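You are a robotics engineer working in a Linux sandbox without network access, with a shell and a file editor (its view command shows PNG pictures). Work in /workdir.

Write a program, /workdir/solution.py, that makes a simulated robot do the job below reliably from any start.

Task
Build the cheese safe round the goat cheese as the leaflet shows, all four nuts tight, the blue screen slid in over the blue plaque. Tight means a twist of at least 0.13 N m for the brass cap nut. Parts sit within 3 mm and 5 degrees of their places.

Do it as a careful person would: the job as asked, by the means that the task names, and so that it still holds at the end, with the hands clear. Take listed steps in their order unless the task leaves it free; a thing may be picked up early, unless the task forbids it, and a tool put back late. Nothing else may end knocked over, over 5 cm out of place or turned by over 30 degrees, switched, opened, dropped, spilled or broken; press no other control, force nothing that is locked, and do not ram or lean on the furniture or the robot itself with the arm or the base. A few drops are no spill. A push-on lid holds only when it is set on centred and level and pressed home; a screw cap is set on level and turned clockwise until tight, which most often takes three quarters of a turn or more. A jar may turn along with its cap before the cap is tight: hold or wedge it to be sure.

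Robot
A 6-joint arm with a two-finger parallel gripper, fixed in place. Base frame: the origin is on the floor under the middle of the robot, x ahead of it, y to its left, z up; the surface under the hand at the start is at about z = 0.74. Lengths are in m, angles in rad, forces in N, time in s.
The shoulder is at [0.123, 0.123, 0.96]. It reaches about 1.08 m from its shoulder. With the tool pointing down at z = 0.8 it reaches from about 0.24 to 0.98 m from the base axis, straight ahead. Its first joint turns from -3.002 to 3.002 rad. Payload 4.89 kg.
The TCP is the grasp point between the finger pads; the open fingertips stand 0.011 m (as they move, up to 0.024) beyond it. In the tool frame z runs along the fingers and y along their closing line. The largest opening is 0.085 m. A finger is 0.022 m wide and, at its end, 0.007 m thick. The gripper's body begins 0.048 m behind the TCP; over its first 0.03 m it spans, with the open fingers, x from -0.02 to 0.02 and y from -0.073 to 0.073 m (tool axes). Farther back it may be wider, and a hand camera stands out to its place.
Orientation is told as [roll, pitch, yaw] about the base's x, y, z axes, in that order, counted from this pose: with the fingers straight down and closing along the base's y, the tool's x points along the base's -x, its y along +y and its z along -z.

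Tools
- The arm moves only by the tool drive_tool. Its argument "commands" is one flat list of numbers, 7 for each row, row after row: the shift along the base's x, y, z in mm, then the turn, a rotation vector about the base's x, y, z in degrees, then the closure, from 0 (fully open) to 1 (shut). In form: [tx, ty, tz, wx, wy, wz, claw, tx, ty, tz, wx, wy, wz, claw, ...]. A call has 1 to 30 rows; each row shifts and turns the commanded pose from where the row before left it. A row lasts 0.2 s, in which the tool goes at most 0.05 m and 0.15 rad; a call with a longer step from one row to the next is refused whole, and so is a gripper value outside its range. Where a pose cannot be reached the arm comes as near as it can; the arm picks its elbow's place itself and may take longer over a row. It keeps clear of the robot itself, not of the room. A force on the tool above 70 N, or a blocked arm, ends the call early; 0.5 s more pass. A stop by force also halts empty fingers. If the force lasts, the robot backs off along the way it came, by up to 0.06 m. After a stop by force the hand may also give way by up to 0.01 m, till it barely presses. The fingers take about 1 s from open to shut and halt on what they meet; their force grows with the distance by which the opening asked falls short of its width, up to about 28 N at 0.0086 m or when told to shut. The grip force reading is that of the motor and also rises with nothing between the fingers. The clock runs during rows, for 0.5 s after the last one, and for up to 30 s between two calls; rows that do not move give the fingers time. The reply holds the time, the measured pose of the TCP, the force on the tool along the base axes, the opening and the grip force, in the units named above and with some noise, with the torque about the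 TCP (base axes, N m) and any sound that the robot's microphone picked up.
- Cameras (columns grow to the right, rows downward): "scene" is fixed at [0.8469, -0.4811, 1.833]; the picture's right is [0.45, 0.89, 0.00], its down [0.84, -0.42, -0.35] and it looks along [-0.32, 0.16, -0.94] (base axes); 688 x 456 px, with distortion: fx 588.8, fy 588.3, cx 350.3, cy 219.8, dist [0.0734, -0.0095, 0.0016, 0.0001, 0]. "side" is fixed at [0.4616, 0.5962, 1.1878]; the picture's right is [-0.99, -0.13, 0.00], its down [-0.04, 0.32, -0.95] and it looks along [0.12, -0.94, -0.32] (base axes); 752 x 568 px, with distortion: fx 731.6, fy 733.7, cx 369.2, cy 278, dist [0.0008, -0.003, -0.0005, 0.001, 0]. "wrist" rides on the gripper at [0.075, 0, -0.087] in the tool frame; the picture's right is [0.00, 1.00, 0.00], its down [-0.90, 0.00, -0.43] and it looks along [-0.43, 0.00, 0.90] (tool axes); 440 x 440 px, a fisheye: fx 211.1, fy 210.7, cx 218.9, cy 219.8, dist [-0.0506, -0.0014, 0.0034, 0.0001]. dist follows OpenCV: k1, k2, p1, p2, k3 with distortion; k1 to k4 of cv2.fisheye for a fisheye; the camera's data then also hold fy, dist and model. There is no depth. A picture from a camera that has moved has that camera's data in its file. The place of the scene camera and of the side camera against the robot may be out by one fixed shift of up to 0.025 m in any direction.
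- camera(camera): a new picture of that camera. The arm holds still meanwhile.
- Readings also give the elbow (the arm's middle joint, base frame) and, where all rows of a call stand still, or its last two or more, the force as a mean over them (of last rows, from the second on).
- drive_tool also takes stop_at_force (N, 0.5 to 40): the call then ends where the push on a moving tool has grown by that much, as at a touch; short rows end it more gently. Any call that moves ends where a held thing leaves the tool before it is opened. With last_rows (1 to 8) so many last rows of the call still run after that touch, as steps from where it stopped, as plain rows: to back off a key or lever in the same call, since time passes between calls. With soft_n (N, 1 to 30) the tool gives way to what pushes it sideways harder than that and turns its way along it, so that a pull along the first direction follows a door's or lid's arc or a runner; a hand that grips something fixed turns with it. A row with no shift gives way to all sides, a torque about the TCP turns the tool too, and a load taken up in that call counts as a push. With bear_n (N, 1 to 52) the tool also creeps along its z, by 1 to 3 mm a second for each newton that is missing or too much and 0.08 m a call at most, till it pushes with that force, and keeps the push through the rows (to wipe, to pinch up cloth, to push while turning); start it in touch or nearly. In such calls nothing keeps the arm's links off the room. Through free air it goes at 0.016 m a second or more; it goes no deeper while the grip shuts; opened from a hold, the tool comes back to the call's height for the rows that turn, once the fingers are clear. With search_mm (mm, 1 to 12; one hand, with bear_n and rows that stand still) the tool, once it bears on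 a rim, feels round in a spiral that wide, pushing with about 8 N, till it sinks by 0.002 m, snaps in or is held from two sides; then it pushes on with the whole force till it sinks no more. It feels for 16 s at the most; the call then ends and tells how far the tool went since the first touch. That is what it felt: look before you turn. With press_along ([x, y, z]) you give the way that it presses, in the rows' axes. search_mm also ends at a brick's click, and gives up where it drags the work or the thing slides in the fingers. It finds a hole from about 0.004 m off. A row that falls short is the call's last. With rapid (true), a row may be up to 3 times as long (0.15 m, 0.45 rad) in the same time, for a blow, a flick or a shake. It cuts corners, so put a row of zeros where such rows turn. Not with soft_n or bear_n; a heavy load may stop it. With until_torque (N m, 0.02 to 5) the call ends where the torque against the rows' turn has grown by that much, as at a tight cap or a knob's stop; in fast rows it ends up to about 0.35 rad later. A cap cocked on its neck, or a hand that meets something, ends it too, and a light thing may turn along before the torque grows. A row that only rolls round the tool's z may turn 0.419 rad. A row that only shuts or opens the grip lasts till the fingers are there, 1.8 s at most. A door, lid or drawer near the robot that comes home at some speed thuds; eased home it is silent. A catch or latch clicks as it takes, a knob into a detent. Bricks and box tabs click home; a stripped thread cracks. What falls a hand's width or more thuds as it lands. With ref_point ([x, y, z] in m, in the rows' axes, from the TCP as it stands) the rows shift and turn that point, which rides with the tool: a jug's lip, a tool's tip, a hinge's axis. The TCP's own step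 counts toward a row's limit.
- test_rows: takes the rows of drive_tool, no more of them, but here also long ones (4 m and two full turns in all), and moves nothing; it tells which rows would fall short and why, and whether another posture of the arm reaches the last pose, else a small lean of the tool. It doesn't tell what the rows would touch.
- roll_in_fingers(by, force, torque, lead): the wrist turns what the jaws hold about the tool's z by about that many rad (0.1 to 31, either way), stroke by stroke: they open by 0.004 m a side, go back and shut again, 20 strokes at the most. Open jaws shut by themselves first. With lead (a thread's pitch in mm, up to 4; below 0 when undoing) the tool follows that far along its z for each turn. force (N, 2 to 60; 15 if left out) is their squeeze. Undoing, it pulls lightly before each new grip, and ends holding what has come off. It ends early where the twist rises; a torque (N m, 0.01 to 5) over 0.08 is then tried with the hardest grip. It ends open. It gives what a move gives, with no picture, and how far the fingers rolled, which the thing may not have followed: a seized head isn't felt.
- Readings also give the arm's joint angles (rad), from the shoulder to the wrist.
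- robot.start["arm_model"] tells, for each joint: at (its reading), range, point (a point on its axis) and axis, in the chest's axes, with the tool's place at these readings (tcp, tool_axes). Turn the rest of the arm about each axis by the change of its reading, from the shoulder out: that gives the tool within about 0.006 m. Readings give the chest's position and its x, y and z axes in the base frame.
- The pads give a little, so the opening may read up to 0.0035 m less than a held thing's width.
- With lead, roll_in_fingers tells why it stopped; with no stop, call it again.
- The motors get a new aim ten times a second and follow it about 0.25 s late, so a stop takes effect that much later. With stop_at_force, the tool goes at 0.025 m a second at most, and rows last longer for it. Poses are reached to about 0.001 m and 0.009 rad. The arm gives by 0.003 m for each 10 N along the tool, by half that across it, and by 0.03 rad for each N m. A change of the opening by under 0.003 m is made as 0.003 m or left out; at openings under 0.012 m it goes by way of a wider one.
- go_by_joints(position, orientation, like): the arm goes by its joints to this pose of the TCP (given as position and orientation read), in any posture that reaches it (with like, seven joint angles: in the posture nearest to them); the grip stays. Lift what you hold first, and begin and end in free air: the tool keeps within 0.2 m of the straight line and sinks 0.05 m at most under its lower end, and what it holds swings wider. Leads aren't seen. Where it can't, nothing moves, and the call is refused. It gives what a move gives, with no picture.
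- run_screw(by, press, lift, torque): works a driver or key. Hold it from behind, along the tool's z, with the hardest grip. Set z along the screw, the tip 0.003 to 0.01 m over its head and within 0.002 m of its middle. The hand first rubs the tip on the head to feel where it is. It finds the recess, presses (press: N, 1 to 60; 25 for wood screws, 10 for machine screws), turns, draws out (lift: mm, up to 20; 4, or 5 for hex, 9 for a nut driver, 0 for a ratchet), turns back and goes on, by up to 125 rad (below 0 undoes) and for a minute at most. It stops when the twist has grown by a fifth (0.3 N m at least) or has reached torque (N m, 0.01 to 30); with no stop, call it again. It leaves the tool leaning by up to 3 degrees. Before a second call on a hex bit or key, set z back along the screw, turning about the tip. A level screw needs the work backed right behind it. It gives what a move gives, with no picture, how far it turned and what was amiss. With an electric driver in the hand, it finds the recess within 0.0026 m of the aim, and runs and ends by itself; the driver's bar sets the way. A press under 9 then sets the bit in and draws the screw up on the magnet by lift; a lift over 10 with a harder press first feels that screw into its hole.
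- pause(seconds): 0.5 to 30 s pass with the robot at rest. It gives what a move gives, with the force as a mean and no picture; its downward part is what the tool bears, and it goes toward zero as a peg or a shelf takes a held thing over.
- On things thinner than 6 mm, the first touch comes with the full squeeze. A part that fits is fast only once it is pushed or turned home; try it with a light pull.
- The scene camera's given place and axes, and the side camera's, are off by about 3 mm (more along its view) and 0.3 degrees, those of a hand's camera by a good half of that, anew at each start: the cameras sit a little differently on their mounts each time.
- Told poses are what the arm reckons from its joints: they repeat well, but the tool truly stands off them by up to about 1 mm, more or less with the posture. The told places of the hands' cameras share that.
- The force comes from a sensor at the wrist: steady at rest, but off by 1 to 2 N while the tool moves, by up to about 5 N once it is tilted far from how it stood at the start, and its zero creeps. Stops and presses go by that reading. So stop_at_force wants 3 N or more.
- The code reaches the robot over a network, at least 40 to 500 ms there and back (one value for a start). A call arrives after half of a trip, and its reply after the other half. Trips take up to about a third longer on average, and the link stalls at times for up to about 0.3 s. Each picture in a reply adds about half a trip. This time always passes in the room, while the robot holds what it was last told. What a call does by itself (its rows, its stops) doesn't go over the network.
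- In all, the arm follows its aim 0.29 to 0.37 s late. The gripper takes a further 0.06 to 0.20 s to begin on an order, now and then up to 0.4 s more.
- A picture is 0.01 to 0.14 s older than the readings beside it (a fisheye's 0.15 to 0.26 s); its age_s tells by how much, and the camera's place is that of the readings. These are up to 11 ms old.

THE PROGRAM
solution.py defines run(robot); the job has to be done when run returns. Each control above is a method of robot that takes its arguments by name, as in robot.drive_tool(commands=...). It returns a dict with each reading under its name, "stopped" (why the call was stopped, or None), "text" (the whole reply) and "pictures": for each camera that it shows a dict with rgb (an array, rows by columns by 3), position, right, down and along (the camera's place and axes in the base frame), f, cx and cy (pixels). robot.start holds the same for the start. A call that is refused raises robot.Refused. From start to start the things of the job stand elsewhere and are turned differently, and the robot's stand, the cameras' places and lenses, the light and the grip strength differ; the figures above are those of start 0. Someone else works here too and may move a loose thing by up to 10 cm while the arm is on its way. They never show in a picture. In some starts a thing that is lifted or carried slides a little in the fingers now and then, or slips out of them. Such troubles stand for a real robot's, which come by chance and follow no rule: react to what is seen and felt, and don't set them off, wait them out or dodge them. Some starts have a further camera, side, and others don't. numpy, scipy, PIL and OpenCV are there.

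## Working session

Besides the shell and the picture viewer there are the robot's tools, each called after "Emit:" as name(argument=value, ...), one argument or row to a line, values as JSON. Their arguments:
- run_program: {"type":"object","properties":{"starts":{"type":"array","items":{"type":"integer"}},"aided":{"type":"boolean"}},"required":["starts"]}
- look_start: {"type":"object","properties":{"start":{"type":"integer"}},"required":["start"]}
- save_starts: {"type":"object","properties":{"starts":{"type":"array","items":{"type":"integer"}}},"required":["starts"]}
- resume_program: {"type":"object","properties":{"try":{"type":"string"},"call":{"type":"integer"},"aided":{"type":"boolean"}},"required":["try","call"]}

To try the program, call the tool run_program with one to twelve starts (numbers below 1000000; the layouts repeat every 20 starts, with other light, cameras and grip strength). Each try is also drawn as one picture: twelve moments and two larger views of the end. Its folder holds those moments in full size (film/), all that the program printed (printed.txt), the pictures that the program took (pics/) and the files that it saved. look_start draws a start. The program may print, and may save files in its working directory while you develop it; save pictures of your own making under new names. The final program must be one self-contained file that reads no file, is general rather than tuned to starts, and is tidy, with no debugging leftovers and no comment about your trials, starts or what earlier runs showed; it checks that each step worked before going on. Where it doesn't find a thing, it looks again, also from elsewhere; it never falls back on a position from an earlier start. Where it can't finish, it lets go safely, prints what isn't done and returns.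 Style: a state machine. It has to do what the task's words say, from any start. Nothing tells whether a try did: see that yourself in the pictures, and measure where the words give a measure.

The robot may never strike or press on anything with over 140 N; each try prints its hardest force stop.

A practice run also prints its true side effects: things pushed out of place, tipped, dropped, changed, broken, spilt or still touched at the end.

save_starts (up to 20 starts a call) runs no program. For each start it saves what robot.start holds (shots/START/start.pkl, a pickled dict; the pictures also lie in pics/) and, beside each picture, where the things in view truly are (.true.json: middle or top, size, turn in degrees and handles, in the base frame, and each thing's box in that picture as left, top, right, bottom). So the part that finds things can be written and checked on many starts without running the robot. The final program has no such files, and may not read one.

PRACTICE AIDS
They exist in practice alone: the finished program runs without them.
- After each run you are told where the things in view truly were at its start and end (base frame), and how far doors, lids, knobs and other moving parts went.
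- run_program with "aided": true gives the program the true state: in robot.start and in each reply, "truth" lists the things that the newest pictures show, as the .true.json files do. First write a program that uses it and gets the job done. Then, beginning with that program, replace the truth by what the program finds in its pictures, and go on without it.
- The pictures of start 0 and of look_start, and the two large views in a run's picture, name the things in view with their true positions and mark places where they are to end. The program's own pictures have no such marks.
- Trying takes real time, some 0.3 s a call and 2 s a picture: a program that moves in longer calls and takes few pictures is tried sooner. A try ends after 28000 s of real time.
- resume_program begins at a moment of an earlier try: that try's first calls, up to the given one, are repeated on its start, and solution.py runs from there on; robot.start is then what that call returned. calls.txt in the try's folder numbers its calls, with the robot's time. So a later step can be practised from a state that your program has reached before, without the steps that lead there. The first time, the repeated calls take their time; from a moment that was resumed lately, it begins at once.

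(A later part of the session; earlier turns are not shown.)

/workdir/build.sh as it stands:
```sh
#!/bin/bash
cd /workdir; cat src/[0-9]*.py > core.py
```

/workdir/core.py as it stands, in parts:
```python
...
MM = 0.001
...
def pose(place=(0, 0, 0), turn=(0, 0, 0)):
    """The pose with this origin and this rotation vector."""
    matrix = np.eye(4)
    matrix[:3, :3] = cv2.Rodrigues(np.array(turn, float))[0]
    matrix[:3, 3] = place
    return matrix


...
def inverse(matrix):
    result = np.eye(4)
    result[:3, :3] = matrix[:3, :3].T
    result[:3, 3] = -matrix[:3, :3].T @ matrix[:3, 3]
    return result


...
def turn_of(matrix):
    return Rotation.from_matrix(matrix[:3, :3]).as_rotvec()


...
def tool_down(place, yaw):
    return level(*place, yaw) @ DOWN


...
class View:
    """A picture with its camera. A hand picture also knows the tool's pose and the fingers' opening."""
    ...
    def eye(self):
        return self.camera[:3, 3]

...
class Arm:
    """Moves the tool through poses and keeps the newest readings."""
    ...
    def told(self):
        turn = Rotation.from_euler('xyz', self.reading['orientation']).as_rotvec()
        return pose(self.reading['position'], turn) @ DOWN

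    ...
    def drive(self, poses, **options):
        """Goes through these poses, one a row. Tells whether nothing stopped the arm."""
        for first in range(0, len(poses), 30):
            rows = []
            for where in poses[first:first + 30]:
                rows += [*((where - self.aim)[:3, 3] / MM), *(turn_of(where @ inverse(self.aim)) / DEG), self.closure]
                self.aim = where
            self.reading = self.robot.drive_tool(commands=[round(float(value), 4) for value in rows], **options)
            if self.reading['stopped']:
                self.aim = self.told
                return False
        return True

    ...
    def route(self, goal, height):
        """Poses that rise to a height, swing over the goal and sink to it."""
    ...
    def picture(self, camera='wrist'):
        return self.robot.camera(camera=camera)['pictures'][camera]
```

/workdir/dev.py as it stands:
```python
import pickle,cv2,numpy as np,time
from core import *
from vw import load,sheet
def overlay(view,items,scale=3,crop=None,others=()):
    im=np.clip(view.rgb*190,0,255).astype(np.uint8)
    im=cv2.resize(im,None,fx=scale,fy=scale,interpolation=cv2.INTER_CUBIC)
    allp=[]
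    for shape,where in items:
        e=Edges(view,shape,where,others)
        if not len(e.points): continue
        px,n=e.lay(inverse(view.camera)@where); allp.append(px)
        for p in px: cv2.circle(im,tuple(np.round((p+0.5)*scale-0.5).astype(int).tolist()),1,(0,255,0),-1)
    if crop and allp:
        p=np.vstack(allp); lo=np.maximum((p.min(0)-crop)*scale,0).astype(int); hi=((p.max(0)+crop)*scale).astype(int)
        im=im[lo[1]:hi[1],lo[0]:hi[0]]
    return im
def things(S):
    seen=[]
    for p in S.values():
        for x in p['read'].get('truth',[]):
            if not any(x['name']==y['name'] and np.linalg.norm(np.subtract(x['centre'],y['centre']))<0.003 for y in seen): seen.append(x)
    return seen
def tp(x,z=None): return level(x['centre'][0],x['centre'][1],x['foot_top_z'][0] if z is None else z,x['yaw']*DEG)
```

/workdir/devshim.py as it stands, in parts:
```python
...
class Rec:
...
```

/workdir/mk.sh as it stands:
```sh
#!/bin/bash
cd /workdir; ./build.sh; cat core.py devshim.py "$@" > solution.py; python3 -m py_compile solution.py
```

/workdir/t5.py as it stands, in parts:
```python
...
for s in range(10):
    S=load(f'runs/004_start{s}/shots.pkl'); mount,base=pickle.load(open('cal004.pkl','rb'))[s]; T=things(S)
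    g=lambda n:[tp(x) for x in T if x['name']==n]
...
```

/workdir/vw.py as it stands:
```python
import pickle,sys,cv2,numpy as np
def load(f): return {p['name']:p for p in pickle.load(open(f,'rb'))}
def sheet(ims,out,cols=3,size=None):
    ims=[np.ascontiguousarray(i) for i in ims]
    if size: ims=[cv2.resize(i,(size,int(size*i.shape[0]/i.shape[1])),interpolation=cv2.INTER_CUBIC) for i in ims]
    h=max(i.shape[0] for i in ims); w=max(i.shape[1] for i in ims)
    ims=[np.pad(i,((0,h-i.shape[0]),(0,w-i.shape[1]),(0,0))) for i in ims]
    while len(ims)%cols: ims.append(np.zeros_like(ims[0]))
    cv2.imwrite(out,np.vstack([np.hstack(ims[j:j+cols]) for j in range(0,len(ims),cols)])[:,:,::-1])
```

```bash
cd /workdir && cut -c1-260 runs/005_start0/log.txt | sed -n 1,125p | sed 's/drive_tool/dt/'
```

```text
  #1 dt 9  [0.5337, -0.3342, 1.0602] [0.004, 0.0, -0.557] F [-0.5, -0.9, 0.0] T [0.14, -0.06, -0.02] w 0.0851 0.1  
  #3 dt 23  [0.5344, -0.3347, 0.9296] [-0.003, 0.0, 3.079] F [-0.8, -0.2, 0.3] T [0.03, -0.14, 0.02] w 0.0851 0.0  
  #5 dt 15  [0.5342, -0.3344, 0.9299] [0.002, 0.0, -1.632] F [-0.9, -0.2, 0.3] T [0.06, -0.13, 0.01] w 0.0851 0.0  
  #7 dt 15  [0.5344, -0.3344, 0.9301] [0.002, 0.0, -0.058] F [-0.8, -0.3, 0.3] T [0.05, -0.12, 0.0] w 0.0851 0.1  
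  #9 dt 15  [0.5338, -0.3339, 0.9303] [0.003, 0.002, 1.508] F [-1.0, 0.1, 0.2] T [-0.01, -0.17, 0.0] w 0.0851 0.1  
cal [ 534.91 -334.07  741.73] -126.36735923688038
  #11 dt 16  [0.7812, -0.3898, 0.9298] [0.004, 0.002, 0.14] F [-0.9, -0.5, 1.0] T [0.07, -0.14, 0.01] w 0.0851 0.1  
 look post_find tool-aim [-1.24 -0.29  0.25] [-3.21  0.71  0.79]
post [ 751.47 -393.42  741.73] 7.7552285389129825 0.9216867469879518 0.62731785
  #13 dt 7  [0.7523, -0.3937, 0.9082] [0.002, 0.002, 0.14] F [-0.4, -0.2, 0.9] T [0.05, -0.07, 0.0] w 0.0504 0.0  
 look grooved post_pre tool-aim [-1.38 -0.5   0.26] [-3.03  0.34 -3.72]
  #15 dt 11 {'stop_at_force': 6} [0.7518, -0.3933, 0.8587] [0.002, 0.002, 0.14] F [-0.3, -0.4, 0.3] T [0.06, -0.06, -0.01] w 0.0504 0.0  
 look grooved post_at tool-aim [-0.91 -0.25  0.06] [-3.1   0.38 -3.42]
  #17 dt 3  [0.7518, -0.3933, 0.8589] [0.002, 0.002, 0.14] F [-0.57, -0.68, 0.8] T [0.07, -0.07, -0.01] w 0.03 27.9  
  #18 dt 2  [0.7518, -0.3933, 0.8589] [0.002, 0.002, 0.14] F [-0.56, -0.65, 0.88] T [0.09, -0.1, -0.01] w 0.03 27.9  
 look grooved post_shut tool-aim [-1.02 -0.31 -0.15] [-2.5   0.27 -3.5 ]
  #20 dt 6  [0.7517, -0.3932, 0.899] [0.002, 0.002, 0.14] F [-1.1, 0.1, -0.4] T [0.0, -0.17, -0.01] w 0.03 28.3  
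 look grooved post_lift tool-aim [-1.13 -0.14 -0.25] [-3.31  0.26 -3.63]
   truth grooved post [-81.06 211.15  86.27] yaw 134.3673592368804 tilt 0 [0.766, 0.89]
   truth grooved post [-180.45  -14.78   60.27] yaw 56.367359236880354 tilt 0 [0.74, 0.864]
   truth grooved post [-199.19  243.39   60.27] yaw 5.367359236880371 tilt 0 [0.74, 0.864]
   truth grooved post [-216.75   42.94   60.27] yaw -102.63264076311962 tilt 0 [0.74, 0.864]
  #22 dt 29  [0.5172, -0.2229, 1.023] [-0.002, 0.004, -2.201] F [-1.0, -0.1, -0.2] T [0.1, -0.2, 0.0] w 0.03 27.6  
 look grooved post_hover tool-aim [ 0.17  0.85 -0.21] [ 4.36  3.81 -1.66]
   truth grooved post [-77.42 -80.49 211.27] yaw 0.3673592368803768 tilt 1 [0.891, 1.015]
   truth grooved post [-180.45  -14.78   60.27] yaw 56.367359236880354 tilt 0 [0.74, 0.864]
   truth grooved post [-199.19  243.39   60.27] yaw 5.367359236880371 tilt 0 [0.74, 0.864]
   truth grooved post [-216.75   42.94   60.27] yaw -102.63264076311962 tilt 0 [0.74, 0.864]
 base fit [ 0.76  0.28 -0.  ] -0.011438966164409268 0.9607843137254902
  #24 dt 11 {'stop_at_force': 5} [0.5169, -0.2232, 1.0135] [0.007, 0.0, -2.199] F [-0.2, 0.6, 0.9] T [0.03, -0.1, 0.01] w 0.03 27.8 STOP stopped in row 10: the force on the tool changed by as much as was asked; the commanded pose now lies on the row's 
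 look grooved post_entered tool-aim [0.26 0.68 0.05] [-1.18  0.59  1.19]
 height over seat 142.61944377540158
 look grooved post_down tool-aim [0.26 0.66 0.04] [-1.02  0.55  1.17]
   truth grooved post [-78.76 -79.98 201.27] yaw 0.37879820304478606 tilt 1 [0.881, 1.005]
   truth grooved post [-181.21  -15.1    60.27] yaw 56.378798203044816 tilt 0 [0.74, 0.864]
   truth grooved post [-199.99  243.07   60.27] yaw 5.378798203044781 tilt 0 [0.74, 0.864]
   truth grooved post [-217.51   42.61   60.27] yaw -102.62120179695522 tilt 0 [0.74, 0.864]
  #27 dt 3  [0.5169, -0.2231, 1.0136] [0.007, 0.0, -2.199] F [-0.27, 0.29, 0.62] T [-0.02, -0.03, 0.01] w 0.0504 0.0  
  #28 dt 7  [0.5172, -0.2232, 1.0734] [0.007, 0.0, -2.199] F [-1.5, -0.7, -0.5] T [0.11, -0.24, -0.01] w 0.0504 0.2  
 look grooved post_left tool-aim [0.48 0.77 0.06] [-0.83  0.79  0.91]
   truth grooved post [-78.76 -79.98 201.27] yaw 0.37879820304478606 tilt 1 [0.881, 1.005]
   truth grooved post [-181.21  -15.1    60.27] yaw 56.378798203044816 tilt 0 [0.74, 0.864]
   truth grooved post [-199.99  243.07   60.27] yaw 5.378798203044781 tilt 0 [0.74, 0.864]
   truth grooved post [-217.51   42.61   60.27] yaw -102.62120179695522 tilt 0 [0.74, 0.864]
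  #30 dt 23  [0.6587, -0.1699, 0.9296] [-0.004, -0.003, 0.345] F [-0.3, -0.3, 0.6] T [0.05, -0.05, 0.01] w 0.0504 0.1  
 look post_find tool-aim [-1.03 -1.11  0.58] [ 2.9  -5.56  4.92]
post [ 629.8  -180.53  741.73] -69.7928609671399 0.8734939759036144 0.24527052
  #32 dt 21  [0.6302, -0.1811, 0.9087] [-0.003, 0.001, -1.22] F [-1.0, -0.4, 0.6] T [0.05, -0.16, 0.02] w 0.0504 0.1  
 look grooved post_pre tool-aim [-1.11  0.57  0.13] [1.81 1.26 1.85]
  #34 dt 11 {'stop_at_force': 6} [0.63, -0.181, 0.8585] [-0.003, 0.001, -1.22] F [-0.7, -0.1, 0.7] T [0.02, -0.12, 0.03] w 0.0504 0.1  
 look grooved post_at tool-aim [-1.13  0.66  0.34] [2.   1.45 1.67]
  #36 dt 3  [0.6299, -0.181, 0.8587] [-0.003, 0.001, -1.22] F [-0.8, -0.23, 0.8] T [0.08, -0.14, 0.02] w 0.03 28.7  
  #37 dt 2  [0.6299, -0.181, 0.8587] [-0.003, 0.001, -1.22] F [-0.77, -0.26, 0.85] T [0.09, -0.14, 0.02] w 0.03 28.1  
 look grooved post_shut tool-aim [-1.14  0.68  0.24] [1.79 1.39 1.67]
  #39 dt 6  [0.6299, -0.1805, 0.8989] [-0.003, 0.001, -1.22] F [-1.1, -0.2, -0.3] T [0.03, -0.16, 0.0] w 0.03 27.9  
 look grooved post_lift tool-aim [-0.51  0.46 -0.24] [2.18 1.64 1.42]
   truth grooved post [-78.76 -79.98 201.27] yaw 0.37879820304478606 tilt 1 [0.881, 1.005]
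   truth grooved post [-180.61  -15.91  100.27] yaw 56.378798203044816 tilt 0 [0.78, 0.904]
   truth grooved post [-199.99  243.07   60.27] yaw 5.378798203044781 tilt 0 [0.74, 0.864]
   truth grooved post [-217.51   42.61   60.27] yaw -102.62120179695522 tilt 0 [0.74, 0.864]
  #41 dt 18  [0.4241, -0.3523, 1.0227] [-0.009, 0.002, -0.641] F [-0.6, -0.3, -0.5] T [0.05, -0.09, 0.01] w 0.03 27.8  
 look grooved post_hover tool-aim [-0.98 -0.09 -0.3 ] [6.3  0.11 4.19]
   truth grooved post [-78.76 -79.98 201.27] yaw 0.37879820304478606 tilt 1 [0.881, 1.005]
   truth grooved post [ 80.05 -79.74 224.27] yaw 89.3787982030448 tilt 0 [0.904, 1.028]
   truth grooved post [-199.99  243.07   60.27] yaw 5.378798203044781 tilt 0 [0.74, 0.864]
   truth grooved post [-217.51   42.61   60.27] yaw -102.62120179695522 tilt 0 [0.74, 0.864]
 base fit [-1.01  0.08 -0.  ] 0.06745765799187145 0.96
  #43 dt 11 {'stop_at_force': 5} [0.4253, -0.3508, 1.0058] [-0.009, 0.004, -0.641] F [-1.0, 0.8, 0.3] T [0.04, -0.04, 0.0] w 0.03 27.8  
 look grooved post_entered tool-aim [-1.02  0.71  0.63] [5.81 0.54 5.54]
  #45 dt 26 {'stop_at_force': 8} [0.4251, -0.3512, 0.9985] [-0.009, 0.002, -0.641] F [-0.8, -0.2, -0.1] T [-0.02, -0.09, 0.0] w 0.03 27.9 STOP stopped in row 4: the force on the tool changed by as much as was asked; the commanded pose now lies on the r
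 height over seat 128.00416894154222
 look grooved post_down tool-aim [-0.78  0.51 -0.71] [-0.3  -0.64  0.19]
   truth grooved post [-77.84 -79.97 201.27] yaw 0.31134054505291464 tilt 1 [0.881, 1.005]
   truth grooved post [ 79.57 -79.71 201.27] yaw 89.31134054505293 tilt 1 [0.881, 1.005]
   truth grooved post [-198.7   243.22   60.27] yaw 5.311340545052909 tilt 0 [0.74, 0.864]
   truth grooved post [-216.45   42.78   60.27] yaw -102.68865945494709 tilt 0 [0.74, 0.864]
  #47 dt 3  [0.4253, -0.3511, 0.9992] [-0.002, 0.003, -0.64] F [-0.59, 0.24, 0.33] T [-0.04, -0.04, -0.01] w 0.0504 0.1  
  #48 dt 7  [0.4256, -0.3511, 1.0595] [-0.002, 0.003, -0.64] F [-0.2, -0.1, 0.4] T [0.03, -0.04, -0.01] w 0.0504 0.0  
 look grooved post_left tool-aim [-1.    0.5  -0.92] [-8.71  0.55 -0.06]
   truth grooved post [-79.46 -81.16  78.27] yaw -1.6886594549470881 tilt 1 [0.758, 0.882]
   truth grooved post [ 80.75 -81.32  78.27] yaw 87.31134054505294 tilt 1 [0.758, 0.882]
   truth grooved post [-198.7   243.22   60.27] yaw 5.311340545052909 tilt 0 [0.74, 0.864]
   truth grooved post [-216.45   42.78   60.27] yaw -102.68865945494709 tilt 0 [0.74, 0.864]
  #50 dt 16  [0.8748, -0.3337, 0.9305] [0.007, 0.0, -0.543] F [-0.3, 0.4, 0.9] T [-0.05, -0.06, 0.01] w 0.0504 0.0  
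 look post_find tool-aim [-0.79  0.01 -0.53] [-8.54 -1.66  2.1 ]
post [ 849.78 -317.62  741.73] -120.92912400024382 0.9518072289156626 0.6837833
  #52 dt 7  [0.8499, -0.3181, 0.9091] [0.009, 0.0, -0.534] F [-0.8, -0.4, 0.1] T [0.07, -0.14, 0.02] w 0.0504 0.0  
 look grooved post_pre tool-aim [-1.12 -0.06 -0.56] [-8.74 -1.2  -5.51]
  #54 dt 11 {'stop_at_force': 6} [0.8501, -0.3182, 0.86] [0.009, 0.0, -0.534] F [-0.8, 0.0, 0.1] T [0.0, -0.12, 0.02] w 0.0504 0.0  
 look grooved post_at tool-aim [-1.21 -0.28 -1.05] [-8.3  -1.04 -5.41]
  #56 dt 3  [0.8501, -0.3182, 0.8602] [0.007, 0.0, -0.534] F [-0.52, -0.23, 0.2] T [-0.01, -0.09, 0.02] w 0.03 27.7  
  #57 dt 2  [0.8501, -0.3182, 0.8602] [0.007, 0.0, -0.534] F [-0.51, -0.2, 0.23] T [0.02, -0.07, 0.02] w 0.03 27.4  
 look grooved post_shut tool-aim [-1.13 -0.35 -1.16] [-8.1  -1.14 -5.41]
  #59 dt 6  [0.8504, -0.3179, 0.9003] [0.009, -0.002, -0.534] F [-1.1, -0.1, -0.8] T [0.02, -0.17, 0.0] w 0.03 27.7  
 look grooved post_lift tool-aim [-1.59  0.41 -1.61] [-8.67 -1.86 -5.42]
   truth grooved post [-79.46 -81.16  78.27] yaw -1.6886594549470881 tilt 1 [0.758, 0.882]
   truth grooved post [ 80.75 -81.32  78.27] yaw 87.31134054505294 tilt 1 [0.758, 0.882]
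   truth grooved post [-199.5   242.63  100.27] yaw 5.311340545052909 tilt 0 [0.78, 0.904]
   truth grooved post [-216.45   42.78   60.27] yaw -102.68865945494709 tilt 0 [0.74, 0.864]
  #61 dt 30  [0.5974, -0.4362, 1.0509] [0.014, 0.002, 3.014] F [0.0, -0.4, -0.7] T [0.08, -0.02, -0.01] w 0.03 27.9  
  #62 dt 6  [0.552, -0.4455, 1.0249] [0.011, -0.002, 2.518] F [-0.6, -0.3, 0.5] T [0.06, -0.08, 0.01] w 0.03 27.8  
 look grooved post_hover tool-aim [ 1.08 -0.34 -1.11] [-1.69  0.02 -5.56]
   truth grooved post [-79.46 -81.16  78.27] yaw -1.6886594549470881 tilt 1 [0.758, 0.882]
   truth grooved post [ 80.75 -81.32  78.27] yaw 87.31134054505294 tilt 1 [0.758, 0.882]
   truth grooved post [ 80.53  81.09 226.27] yaw -179.68865945494707 tilt 0 [0.905, 1.03]
   truth grooved post [-216.45   42.78   60.27] yaw -102.68865945494709 tilt 0 [0.74, 0.864]
 base fit [ 0.22 -1.5  -0.  ] 0.09210450616557685 0.9637681159420289
  #64 dt 11 {'stop_at_force': 5} [0.5507, -0.4446, 1.0083] [0.011, -0.002, 2.518] F [-1.3, -0.1, -0.1] T [0.0, -0.19, 0.03] w 0.03 27.7  
 look grooved post_entered tool-aim [ 0.68 -0.1  -0.52] [-2.09 -0.21 -4.05]
  #66 dt 26 {'stop_at_force': 8} [0.5507, -0.4443, 0.8783] [0.011, -0.002, 2.518] F [-1.1, 0.1, 0.5] T [-0.04, -0.17, 0.02] w 0.03 27.8  
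  #67 dt 14 {'stop_at_force': 4} [0.5508, -0.4443, 0.8738] [0.011, 0.0, 2.518] F [-0.6, -0.2, 1.1] T [0.03, -0.14, 0.01] w 0.03 27.7 STOP stopped in row 10: the force on the tool changed by as much as was asked; the commanded pose now lies on the row's
 height over seat 1.9096355857454173
 look grooved post_down tool-aim [ 0.73 -0.26  0.12] [ 1.64 -0.99 -0.97]
   truth grooved post [-79.81 -79.53  78.27] yaw -1.780763961112665 tilt 1 [0.758, 0.882]
   truth grooved post [ 80.4  -79.95  78.27] yaw 87.21923603888735 tilt 1 [0.758, 0.882]
   truth grooved post [80.82 80.26 74.27] yaw -179.78076396111263 tilt 0 [0.754, 0.878]
   truth grooved post [-216.61   44.63   60.27] yaw -102.78076396111264 tilt 0 [0.74, 0.864]
  #69 dt 3  [0.5508, -0.4442, 0.8738] [0.011, 0.0, 2.518] F [-0.82, -0.06, 0.98] T [0.0, -0.19, 0.02] w 0.0504 0.1  
  #70 dt 7  [0.5503, -0.444, 0.9336] [0.011, 0.0, 2.518] F [-1.4, -0.1, 0.5] T [0.04, -0.22, 0.0] w 0.0504 0.0  
 look grooved post_left tool-aim [ 0.11 -0.43  0.12] [ 1.48 -0.99 -0.9 ]
   truth grooved post [-79.81 -79.53  78.27] yaw -1.780763961112665 tilt 1 [0.758, 0.882]
   truth grooved post [ 80.4  -79.95  78.27] yaw 87.21923603888735 tilt 1 [0.758, 0.882]
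   truth grooved post [80.82 80.26 74.27] yaw -179.78076396111263 tilt 0 [0.754, 0.878]
   truth grooved post [-216.61   44.63   60.27] yaw -102.78076396111264 tilt 0 [0.74, 0.864]
  #72 dt 27  [0.7181, -0.2077, 0.9298] [0.0, -0.002, -0.855] F [-0.7, 0.4, 0.9] T [-0.07, -0.12, 0.0] w 0.0504 0.0  
```

View /workdir/runs/005_start0/film.png

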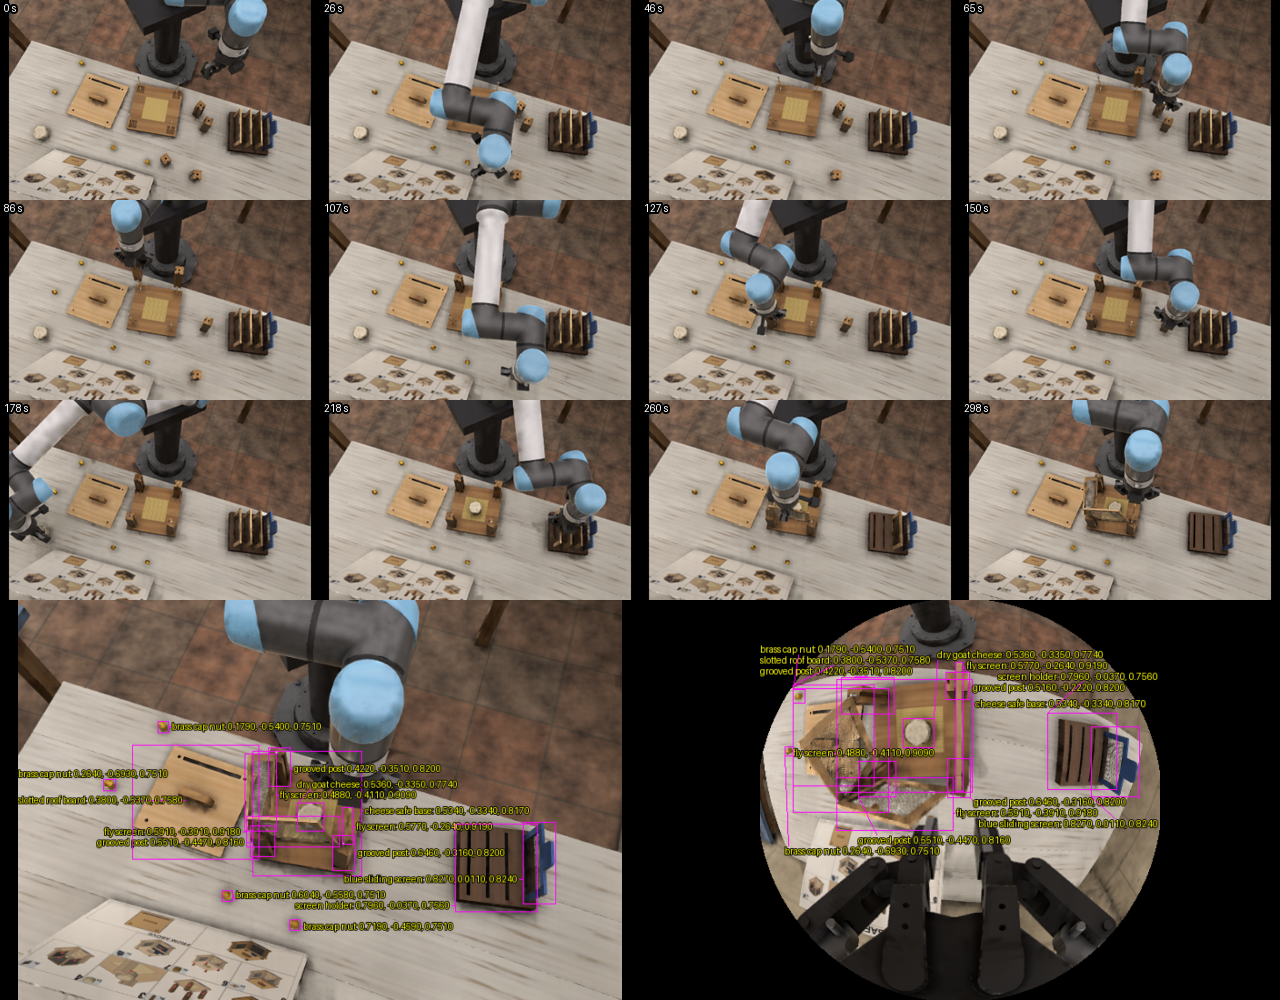

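```bash
cd /workdir && grep -o 'STOP.*' runs/005_start0/log.txt | head -2; grep -v 'truth grooved' runs/005_start0/log.txt | sed -n '/dry goat cheese_pre/,/posts_top/p' | cut -c1-200 | sed 's/drive_tool/dt/'; cat > s1.py <<'E'
from dev import *
import sys
S=pickle.load(open(sys.argv[1]+'/shots.pkl','rb'))
if len(sys.argv)==2: print(' '.join(p['name']+':'+p['tag'].replace(' ','_')[-14:] for p in S)); sys.exit()
S={p['name']:p for p in S}
ims=[]
for a in sys.argv[3:]:
    n,*c=a.split(':'); im=S[n]['rgb']
    if c: x0,y0,x1,y1=map(int,c[0].split(',')); im=im[y0:y1,x0:x1]
    ims.append(im)
cols=int(sys.argv[2]); sheet(ims,'v/a.png',cols,1320//cols)
E
python3 s1.py runs/005_start0; python3 s1.py runs/005_start0 3 16 19 21 23 26 29
```

```text
STOP stopped in row 10: the force on the tool changed by as much as was asked; the commanded pose now lies on the row's line, as far along as the tool got stopped in row 10: the force on the tool changed by as much as was asked; the commanded pose now lies on the row's line, as far along as the tool got
STOP stopped in row 4: the force on the tool changed by as much as was asked; the commanded pose now lies on the row's line, as far along as the tool got stopped in row 4: the force on the tool changed by as much as was asked; the commanded pose now lies on the row's line, as far along as the tool got
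 look dry goat cheese_pre tool-aim [-0.39  0.39 -0.79] [-3.96  3.77 -0.79]
  #94 dt 11 {'stop_at_force': 6} [0.4168, -0.7969, 0.7698] [0.003, 0.004, -1.087] F [-1.8, -0.6, 0.6] T [0.1, -0.27, 0.03] w 0.0851 0.0  
 look dry goat cheese_at tool-aim [-0.72  0.31 -1.2 ] [-3.78  3.55 -0.68]
  #96 dt 3  [0.4168, -0.7969, 0.7701] [0.003, 0.004, -1.087] F [-1.42, -0.55, 0.75] T [0.14, -0.24, 0.02] w 0.0529 6.2  
  #97 dt 2  [0.4168, -0.7969, 0.7701] [0.003, 0.004, -1.087] F [-1.42, -0.6, 0.84] T [0.1, -0.2, 0.03] w 0.0529 4.7  
 look dry goat cheese_shut tool-aim [-0.72  0.33 -1.4 ] [-4.01  3.53 -0.66]
  #99 dt 6  [0.4171, -0.7967, 0.8095] [0.003, 0.004, -1.087] F [-0.3, -0.1, -0.9] T [0.03, -0.06, 0.01] w 0.0529 5.4  
 look dry goat cheese_lift tool-aim [-0.47  0.69 -0.81] [-3.9   3.42 -0.8 ]
   truth dry goat cheese [442.88 179.14  54.27] yaw -90.56347345052188 tilt 0 [0.779, 0.812]
  #101 dt 30  [0.5359, -0.3345, 0.7983] [0.004, 0.009, -0.635] F [-1.3, -0.4, 0.4] T [0.07, -0.2, 0.03] w 0.0529 5.6  
 look dry goat cheese_hover tool-aim [-1.03  0.24 -1.72] [-0.83  3.73  0.49]
   truth dry goat cheese [-0.07  1.29 43.27] yaw -64.56347345052188 tilt 0 [0.769, 0.802]
 base fit [0.3  0.18 0.  ] 0.16523099406685318 0.8363636363636363
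  #103 dt 11 {'stop_at_force': 5} [0.5359, -0.3342, 0.7872] [0.004, 0.009, -0.635] F [-0.3, 0.0, 0.2] T [-0.01, -0.07, 0.01] w 0.0529 6.1 STOP stopped in row 11: the force on the tool changed 
 look dry goat cheese_entered tool-aim [-0.87  0.1  -0.24] [-1.08 -1.43  0.7 ]
 height over seat 0.2638566113335461
 look dry goat cheese_down tool-aim [-0.86  0.11 -0.34] [-1.31 -1.38  0.72]
   truth dry goat cheese [-0.37  1.11 33.27] yaw -64.72870444458867 tilt 0 [0.758, 0.791]
  #106 dt 3  [0.536, -0.3342, 0.7873] [0.004, 0.009, -0.635] F [-0.45, 0.02, 0.5] T [0.02, -0.08, 0.02] w 0.0753 0.0  
  #107 dt 7  [0.536, -0.3342, 0.8477] [0.004, 0.007, -0.635] F [-1.1, -0.6, 0.2] T [0.08, -0.18, 0.0] w 0.0753 0.0  
 look dry goat cheese_left tool-aim [-0.88 -0.01 -0.47] [-1.25 -1.82  0.52]
   truth dry goat cheese [-0.37  1.11 32.27] yaw -64.72870444458867 tilt 0 [0.758, 0.791]
  #109 dt 15  [0.5345, -0.335, 0.9307] [0.005, -0.004, -0.635] F [-0.9, 0.1, 0.9] T [0.0, -0.15, 0.01] w 0.0753 0.1  
 look posts_top tool-aim [-0.68  0.06 -0.65] [-5.97 -4.61  2.4 ]
2: 4: 6: 8: 10: 12:post_find 14:ooved_post_pre 16:rooved_post_at 19:oved_post_shut 21:oved_post_lift 23:ved_post_hover 25:d_post_entered 26:oved_post_down 29:oved_post_left 31:post_find 33:ooved_post_pre 35:rooved_post_at 38:oved_post_shut 40:oved_post_lift 42:ved_post_hover 44:d_post_entered 46:oved_post_down 49:oved_post_left 51:post_find 53:ooved_post_pre 55:rooved_post_at 58:oved_post_shut 60:oved_post_lift 63:ved_post_hover 65:d_post_entered 68:oved_post_down 71:oved_post_left 73:post_find 75:ooved_post_pre 77:rooved_post_at 80:oved_post_shut 82:oved_post_lift 84:ved_post_hover 86:d_post_entered 88:oved_post_down 91:oved_post_left 93:oat_cheese_pre 95:goat_cheese_at 98:at_cheese_shut 100:at_cheese_lift 102:t_cheese_hover 104:cheese_entered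 105:at_cheese_down 108:at_cheese_left 110:posts_top 112:posts_top2 114:screen_find 116:fly_screen_pre 118:fly_screen_at 121:ly_screen_shut 123:ly_screen_lift 125:y_screen_hover 127:screen_entered 128:ly_screen_down 131:ly_screen_left 133:screen_find 135:fly_screen_pre 137:fly_screen_at 140:ly_screen_shut 142:ly_screen_lift 144:y_screen_hover 146:screen_entered 147:ly_screen_down 150:ly_screen_left 152:screen_find 154:fly_screen_pre 156:fly_screen_at 159:ly_screen_shut 161:ly_screen_lift 163:y_screen_hover 165:screen_entered 166:ly_screen_down 169:ly_screen_left
```

View /workdir/v/a.png

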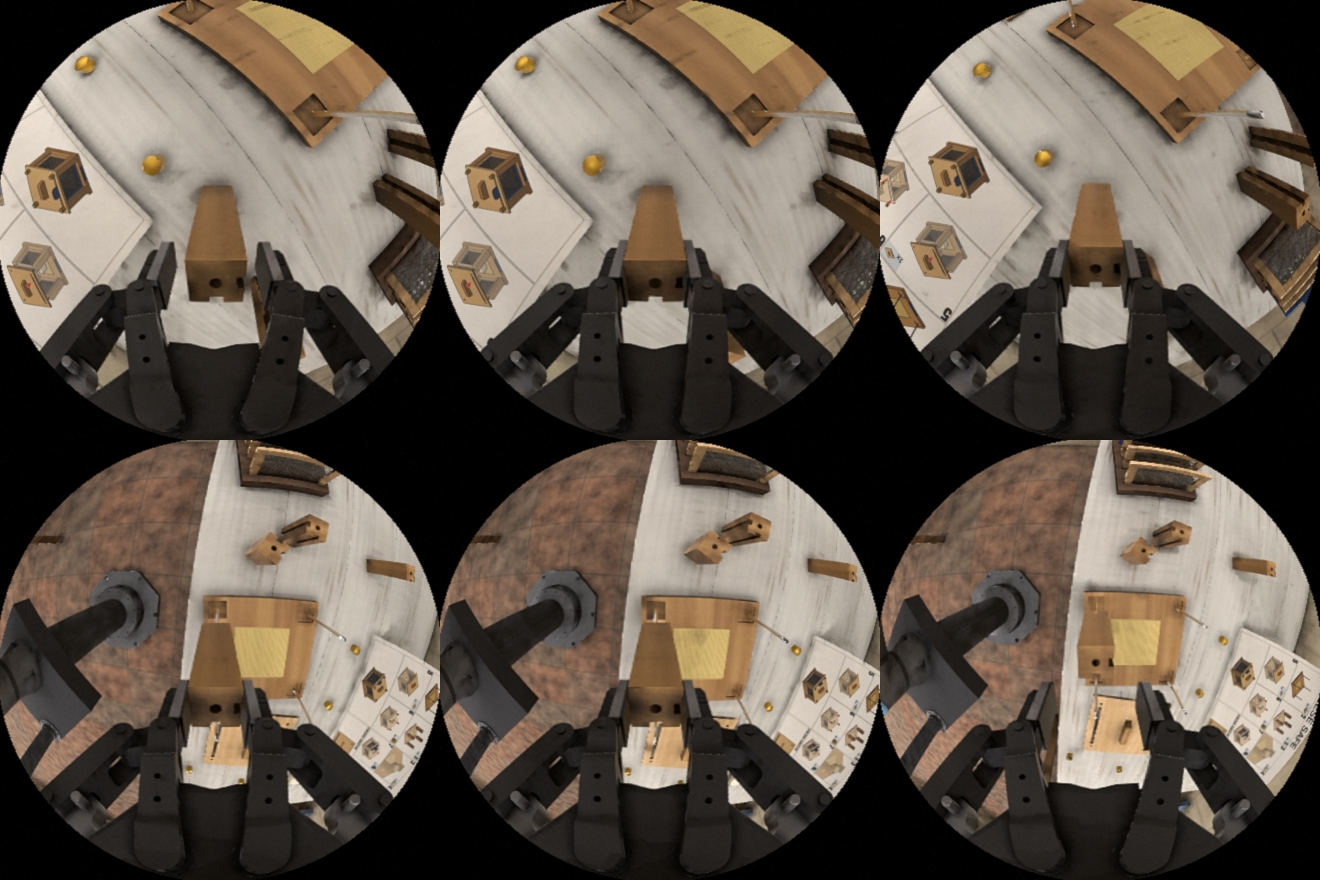

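```bash
cd /workdir && python3 s1.py runs/005_start0 3 68:160,190,280,310 71:160,150,280,270 105:0,0,440,440 110:60,100,380,420 6:60,60,380,380 21:330,70,410,150
```

```text
(no output)
```

View /workdir/v/a.png

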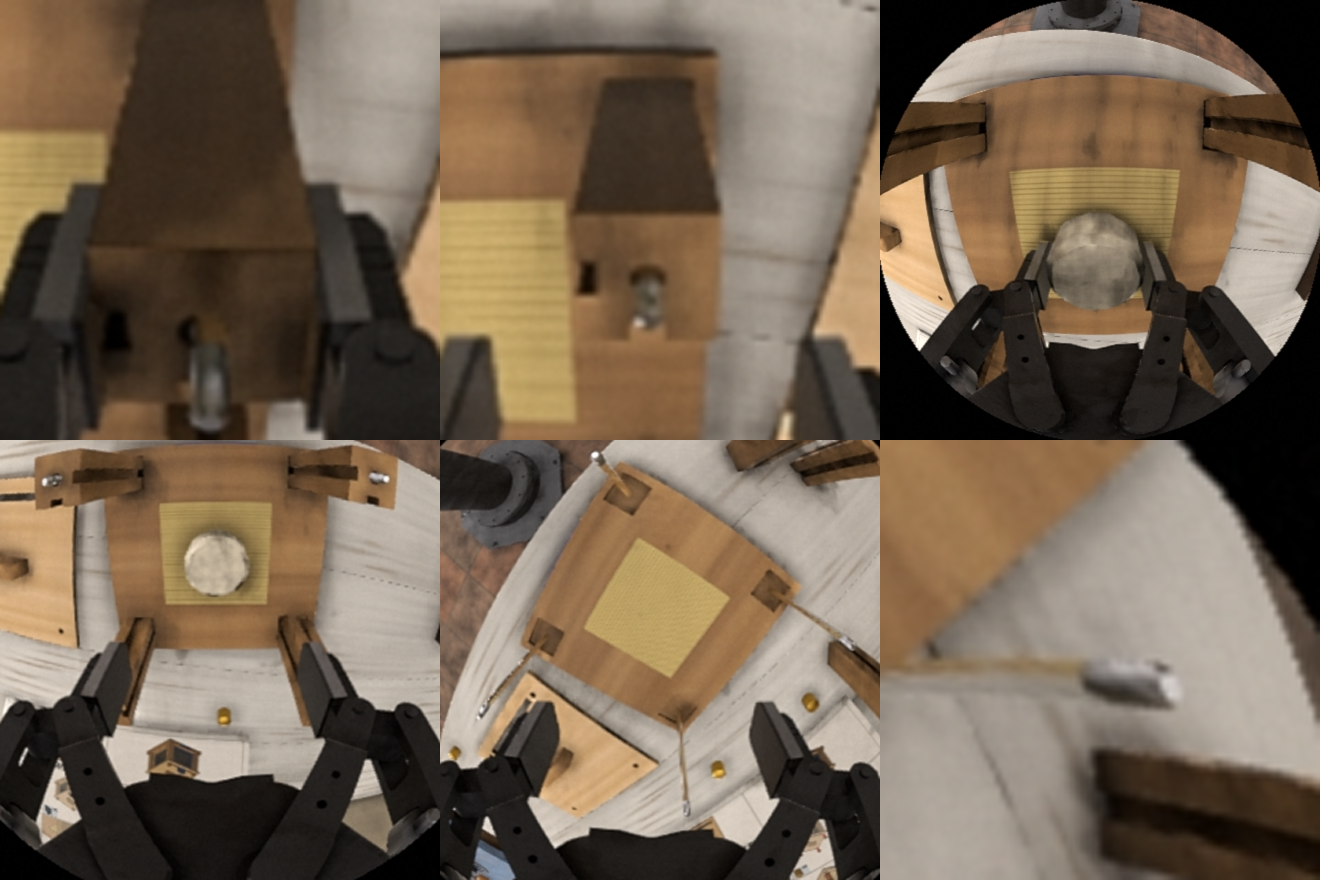

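```bash
cd /workdir && cat > x2.py <<'E'
def run(robot):
    R=Rec(robot); arm=Arm(R); out=open('o.txt','w')
    def look(tag):
        v=View(arm.picture(),0.085); print('%-22s'%tag,(v.tool-arm.aim)[:3,3]*1000,turn_of(v.tool@inverse(arm.aim))*1000,'told',(arm.told-arm.aim)[:3,3]*1000,turn_of(arm.told@inverse(arm.aim))*1000,file=out,flush=True)
    g=tool_down((0.55,-0.2,1.0),0.0); arm.drive(arm.route(g,1.0)); look('start')
    def off(t=(0,0,0),w=(0,0,0)):
        m=pose(turn=w)@g; m[:3,3]=g[:3,3]+np.array(t)*MM; return m
    for ax in (0,1,2):
        for a in (0.1,0.03,0.015):
            w=np.eye(3)[ax]*a
            arm.drive([off(w=w)]); look('rot%d %+.3f'%(ax,a)); arm.drive([g]); look('  back')
    for a in (10,3,1.5):
        arm.drive([off((a,0,0))]); look('x %+.1f'%a); arm.drive([g]); look('  back')
    arm.drive([off((0,0,-2*k)) for k in range(1,15)]); look('down slow'); arm.drive([g]); look('up fast')
    arm.drive([off(w=(0.1*(1-k/20),0,0)) for k in range(21)]); look('ramp')
    arm.drive([off((0,0,-2*k)) for k in range(1,15)]); look('down slow'); arm.drive([g]); look('up fast')
    arm.drive([g]*10); look('wait')
    arm.drive([g]*3,soft_n=10); look('soft')
    arm.drive([off((0,0,-2*k)) for k in range(1,5)],soft_n=10); look('soft down')
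    arm.drive([g],rapid=True); look('rapid')
    r=R.go_by_joints(position=[0.55,-0.2,1.0],orientation=[0,0,0]); arm.reading=r; look('joints')
    arm.drive([off((0,0,-2*k)) for k in range(1,15)]); look('down slow')
E
./mk.sh x2.py
```

```text
(no output)
```

Emit:
run_program(
  starts=[0],
)

```text
start 0: the program ran to its end; ended at 70 s after 72 calls; force stops 0; side effects: none; picture: runs/006_start0/film.png
truly, at the start (base frame, m): cheese safe base middle [0.534, -0.334, 0.817], turned -126.0 degrees; grooved post middle [0.751, -0.394, 0.802], turned 8.0 degrees; grooved post middle [0.63, -0.18, 0.802], turned -70.0 degrees; grooved post middle [0.849, -0.318, 0.802], turned -121.0 degrees; grooved post middle [0.698, -0.185, 0.802], turned 131.0 degrees; fly screen middle [0.765, -0.085, 0.805], turned -33.0 degrees; fly screen middle [0.785, -0.053, 0.805], turned -33.0 degrees; fly screen middle [0.806, -0.021, 0.805], turned -33.0 degrees; blue sliding screen middle [0.827, 0.011, 0.824], turned -33.0 degrees; slotted roof board middle [0.38, -0.537, 0.758], turned -136.0 degrees; dry goat cheese middle [0.417, -0.797, 0.756], turned 143.0 degrees; brass cap nut middle [0.264, -0.693, 0.751], turned -140.0 degrees; brass cap nut middle [0.719, -0.459, 0.751], turned 135.0 degrees; brass cap nut middle [0.179, -0.54, 0.751], turned 160.0 degrees; brass cap nut middle [0.604, -0.558, 0.751], turned -9.0 degrees; screen holder middle [0.796, -0.037, 0.756], turned -123.0 degrees
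truly, at the end (base frame, m): cheese safe base middle [0.534, -0.334, 0.817], turned -126.0 degrees; grooved post middle [0.751, -0.394, 0.802], turned 8.0 degrees; grooved post middle [0.63, -0.18, 0.802], turned -70.0 degrees; grooved post middle [0.849, -0.318, 0.802], turned -121.0 degrees; grooved post middle [0.698, -0.185, 0.802], turned 131.0 degrees; fly screen middle [0.765, -0.085, 0.805], turned -33.0 degrees; fly screen middle [0.785, -0.053, 0.805], turned -33.0 degrees; fly screen middle [0.806, -0.021, 0.805], turned -33.0 degrees; blue sliding screen middle [0.827, 0.011, 0.824], turned -33.0 degrees; slotted roof board middle [0.38, -0.537, 0.758], turned -136.0 degrees; dry goat cheese middle [0.417, -0.797, 0.756], turned 143.0 degrees; brass cap nut middle [0.264, -0.693, 0.751], turned -140.0 degrees; brass cap nut middle [0.719, -0.459, 0.751], turned 135.0 degrees; brass cap nut middle [0.179, -0.54, 0.751], turned 160.0 degrees; brass cap nut middle [0.604, -0.558, 0.751], turned -9.0 degrees; screen holder middle [0.796, -0.037, 0.756], turned -123.0 degrees
```

```bash
cd /workdir && cat runs/006_start0/o.txt; tail -3 runs/006_start0/log.txt | cut -c1-400
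```

```text
start                  [ 0.63 -0.88 -0.1 ] [-0.76 -2.61  2.41] told [-0.1 -0.7 -0.2] [ 0. -2.  3.]
rot0 +0.100            [ 1.2  -0.76  0.29] [-1.7  -4.87  2.44] told [ 0.2 -0.4  0.2] [-1.99 -3.    4.  ]
  back                 [ 0.89 -1.02  0.21] [2.43 1.24 2.24] told [ 0.1 -0.8  0.3] [2. 2. 2.]
rot0 +0.030            [ 0.91 -0.29  0.03] [ 0.22 -2.51  2.33] told [ 0.1 -0.1 -0.2] [-0. -0.  4.]
  back                 [ 1.05 -0.19  0.17] [1.53 1.68 2.3 ] told [ 0.2 -0.1  0.1] [2. 2. 2.]
rot0 +0.015            [ 1.1  -0.19 -0.04] [4.1  3.37 1.98] told [ 0.1  0.1 -0.3] [1.99 5.   1.99]
  back                 [ 1.28 -0.15  0.28] [ 6.82 -0.98  2.12] told [0.3 0.  0.1] [7.   0.01 2.  ]
rot1 +0.100            [ 1.09 -0.44 -0.42] [1.55 2.47 1.72] told [-0.1 -0.2 -0.5] [1.99 3.   1.8 ]
  back                 [ 1.16 -0.49  0.04] [-3.5  -1.85  1.57] told [ 0.1 -0.5  0. ] [-4. -0.  2.]
rot1 +0.030            [ 1.51 -0.61 -0.3 ] [ 0.8  -2.95  1.68] told [ 0.5 -0.2 -0.3] [ 0. -2.  2.]
  back                 [ 1.01 -0.29 -0.21] [ 3.11 -1.22  1.86] told [ 0.3 -0.2 -0.1] [2. 0. 2.]
rot1 +0.015            [ 0.92 -0.43 -0.33] [-0.72 -3.83  1.83] told [ 0.1 -0.3 -0.4] [-2.   -2.    2.03]
  back                 [ 0.9  -0.39 -0.21] [ 3.11 -1.13  1.81] told [ 0.2 -0.2 -0.2] [2. 0. 2.]
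rot2 +0.100            [ 0.99 -0.61 -0.34] [ 2.9  -0.46 -3.44] told [ 0.1 -0.3 -0.3] [ 1.99  0.2  -2.  ]
  back                 [ 1.   -0.3  -0.12] [ 2.78 -1.09 -0.62] told [ 0.1 -0.3 -0.2] [1. 0. 0.]
rot2 +0.030            [ 1.07 -0.51 -0.11] [ 2.62 -1.11 -3.82] told [ 0.2 -0.3 -0.2] [ 1.    0.03 -4.  ]
  back                 [ 0.98 -0.56 -0.23] [ 2.88 -0.96 -0.19] told [ 0.2 -0.3 -0.2] [ 2. -0. -0.]
rot2 +0.015            [ 1.09 -0.56 -0.11] [ 2.68 -1.14  2.44] told [ 0.2 -0.3 -0.1] [1.   0.02 3.  ]
  back                 [ 1.1  -0.66  0.09] [ 2.8  -1.18 -1.42] told [ 0.2 -0.3 -0.1] [ 2. -0. -2.]
x +10.0                [ 0.61 -0.45  0.09] [ 2.82 -1.22 -1.3 ] told [-0.4 -0.3  0.5] [ 2. -0. -2.]
  back                 [ 0.93 -0.47  0.02] [ 2.82 -1.54 -1.57] told [ 0.2 -0.4  0.3] [ 2. -2. -2.]
x +3.0                 [ 0.3  -0.45  0.08] [ 2.87 -1.09 -1.35] told [-0.5 -0.2 -0.1] [ 2. -0. -2.]
  back                 [ 1.02 -0.7   0.21] [ 2.49 -1.4  -1.49] told [ 0.5 -0.2  0.3] [ 2. -0. -2.]
x +1.5                 [ 0.6  -0.47 -0.21] [ 2.82 -1.18 -1.52] told [ 0.1  0.  -0.1] [ 2. -0. -2.]
  back                 [ 1.1  -0.66  0.09] [ 2.68 -1.18 -1.18] told [ 0.  -0.6  0.2] [ 2. -0. -2.]
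down slow              [ 0.71 -0.94  0.09] [ 2.91 -1.22 -1.28] told [-0.1 -0.4  0.2] [ 2. -0. -2.]
up fast                [ 1.06 -0.9   0.44] [ 2.49 -1.81 -1.49] told [ 0.3 -0.7  0.4] [ 2. -2. -2.]
ramp                   [ 0.51 -0.18  0.36] [ 0.98 -4.76 -0.83] told [-0.3  0.1  0.5] [-0. -3. -2.]
down slow              [ 0.91 -0.2  -0.34] [ 1.35 -4.76 -1.52] told [ 0.4 -0.1 -0.5] [-0. -3. -2.]
up fast                [ 0.82 -0.52  0.16] [ 0.65 -4.8  -1.02] told [ 0.2 -0.3 -0.1] [-0. -3. -2.]
wait                   [ 0.79 -0.5  -0.07] [ 0.91 -4.44 -1.  ] told [ 0.1 -0.2 -0.3] [-0. -3. -2.]
soft                   [ 0.79 -0.5  -0.06] [ 0.91 -4.53 -1.  ] told [ 0.1 -0.2 -0.4] [-0. -3. -2.]
soft down              [ 0.89 -0.48 -0.06] [ 1.33 -4.53 -1.22] told [-0.1 -0.1 -0.2] [-0. -3. -2.]
rapid                  [ 0.76 -0.3   0.6 ] [ 0.93 -5.29 -1.1 ] told [0.  0.1 0.2] [-0. -3. -2.]
joints                 [ 0.73 -0.28  0.38] [ 1.14 -4.98 -1.1 ] told [-0.1  0.1  0.1] [-0. -3. -2.]
down slow              [ 0.61 -0.17  0.16] [ 1.31 -4.76 -1.12] told [-0.2 -0.1 -0.2] [-0. -3. -2.]
  #67 drive_tool 1 {'rapid': True} [0.55, -0.1999, 1.0002] [0.0, -0.003, -0.002] F [-0.9, -0.3, -0.6] T [0.05, -0.11, -0.02] w 0.0851 0.1  
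  #69 go_by_joints  {'position': [0.55, -0.2, 1.0], 'orientation': [0, 0, 0]} [0.5499, -0.1999, 1.0001] [0.0, -0.003, -0.002] F [-1.0, 0.0, -0.6] T [0.0, -0.13, -0.01] w 0.0851 0.0  
  #71 drive_tool 14  [0.5498, -0.2001, 0.9718] [0.0, -0.003, -0.002] F [-0.4, -0.5, 0.5] T [0.08, -0.07, 0.01] w 0.0851 0.2  
```

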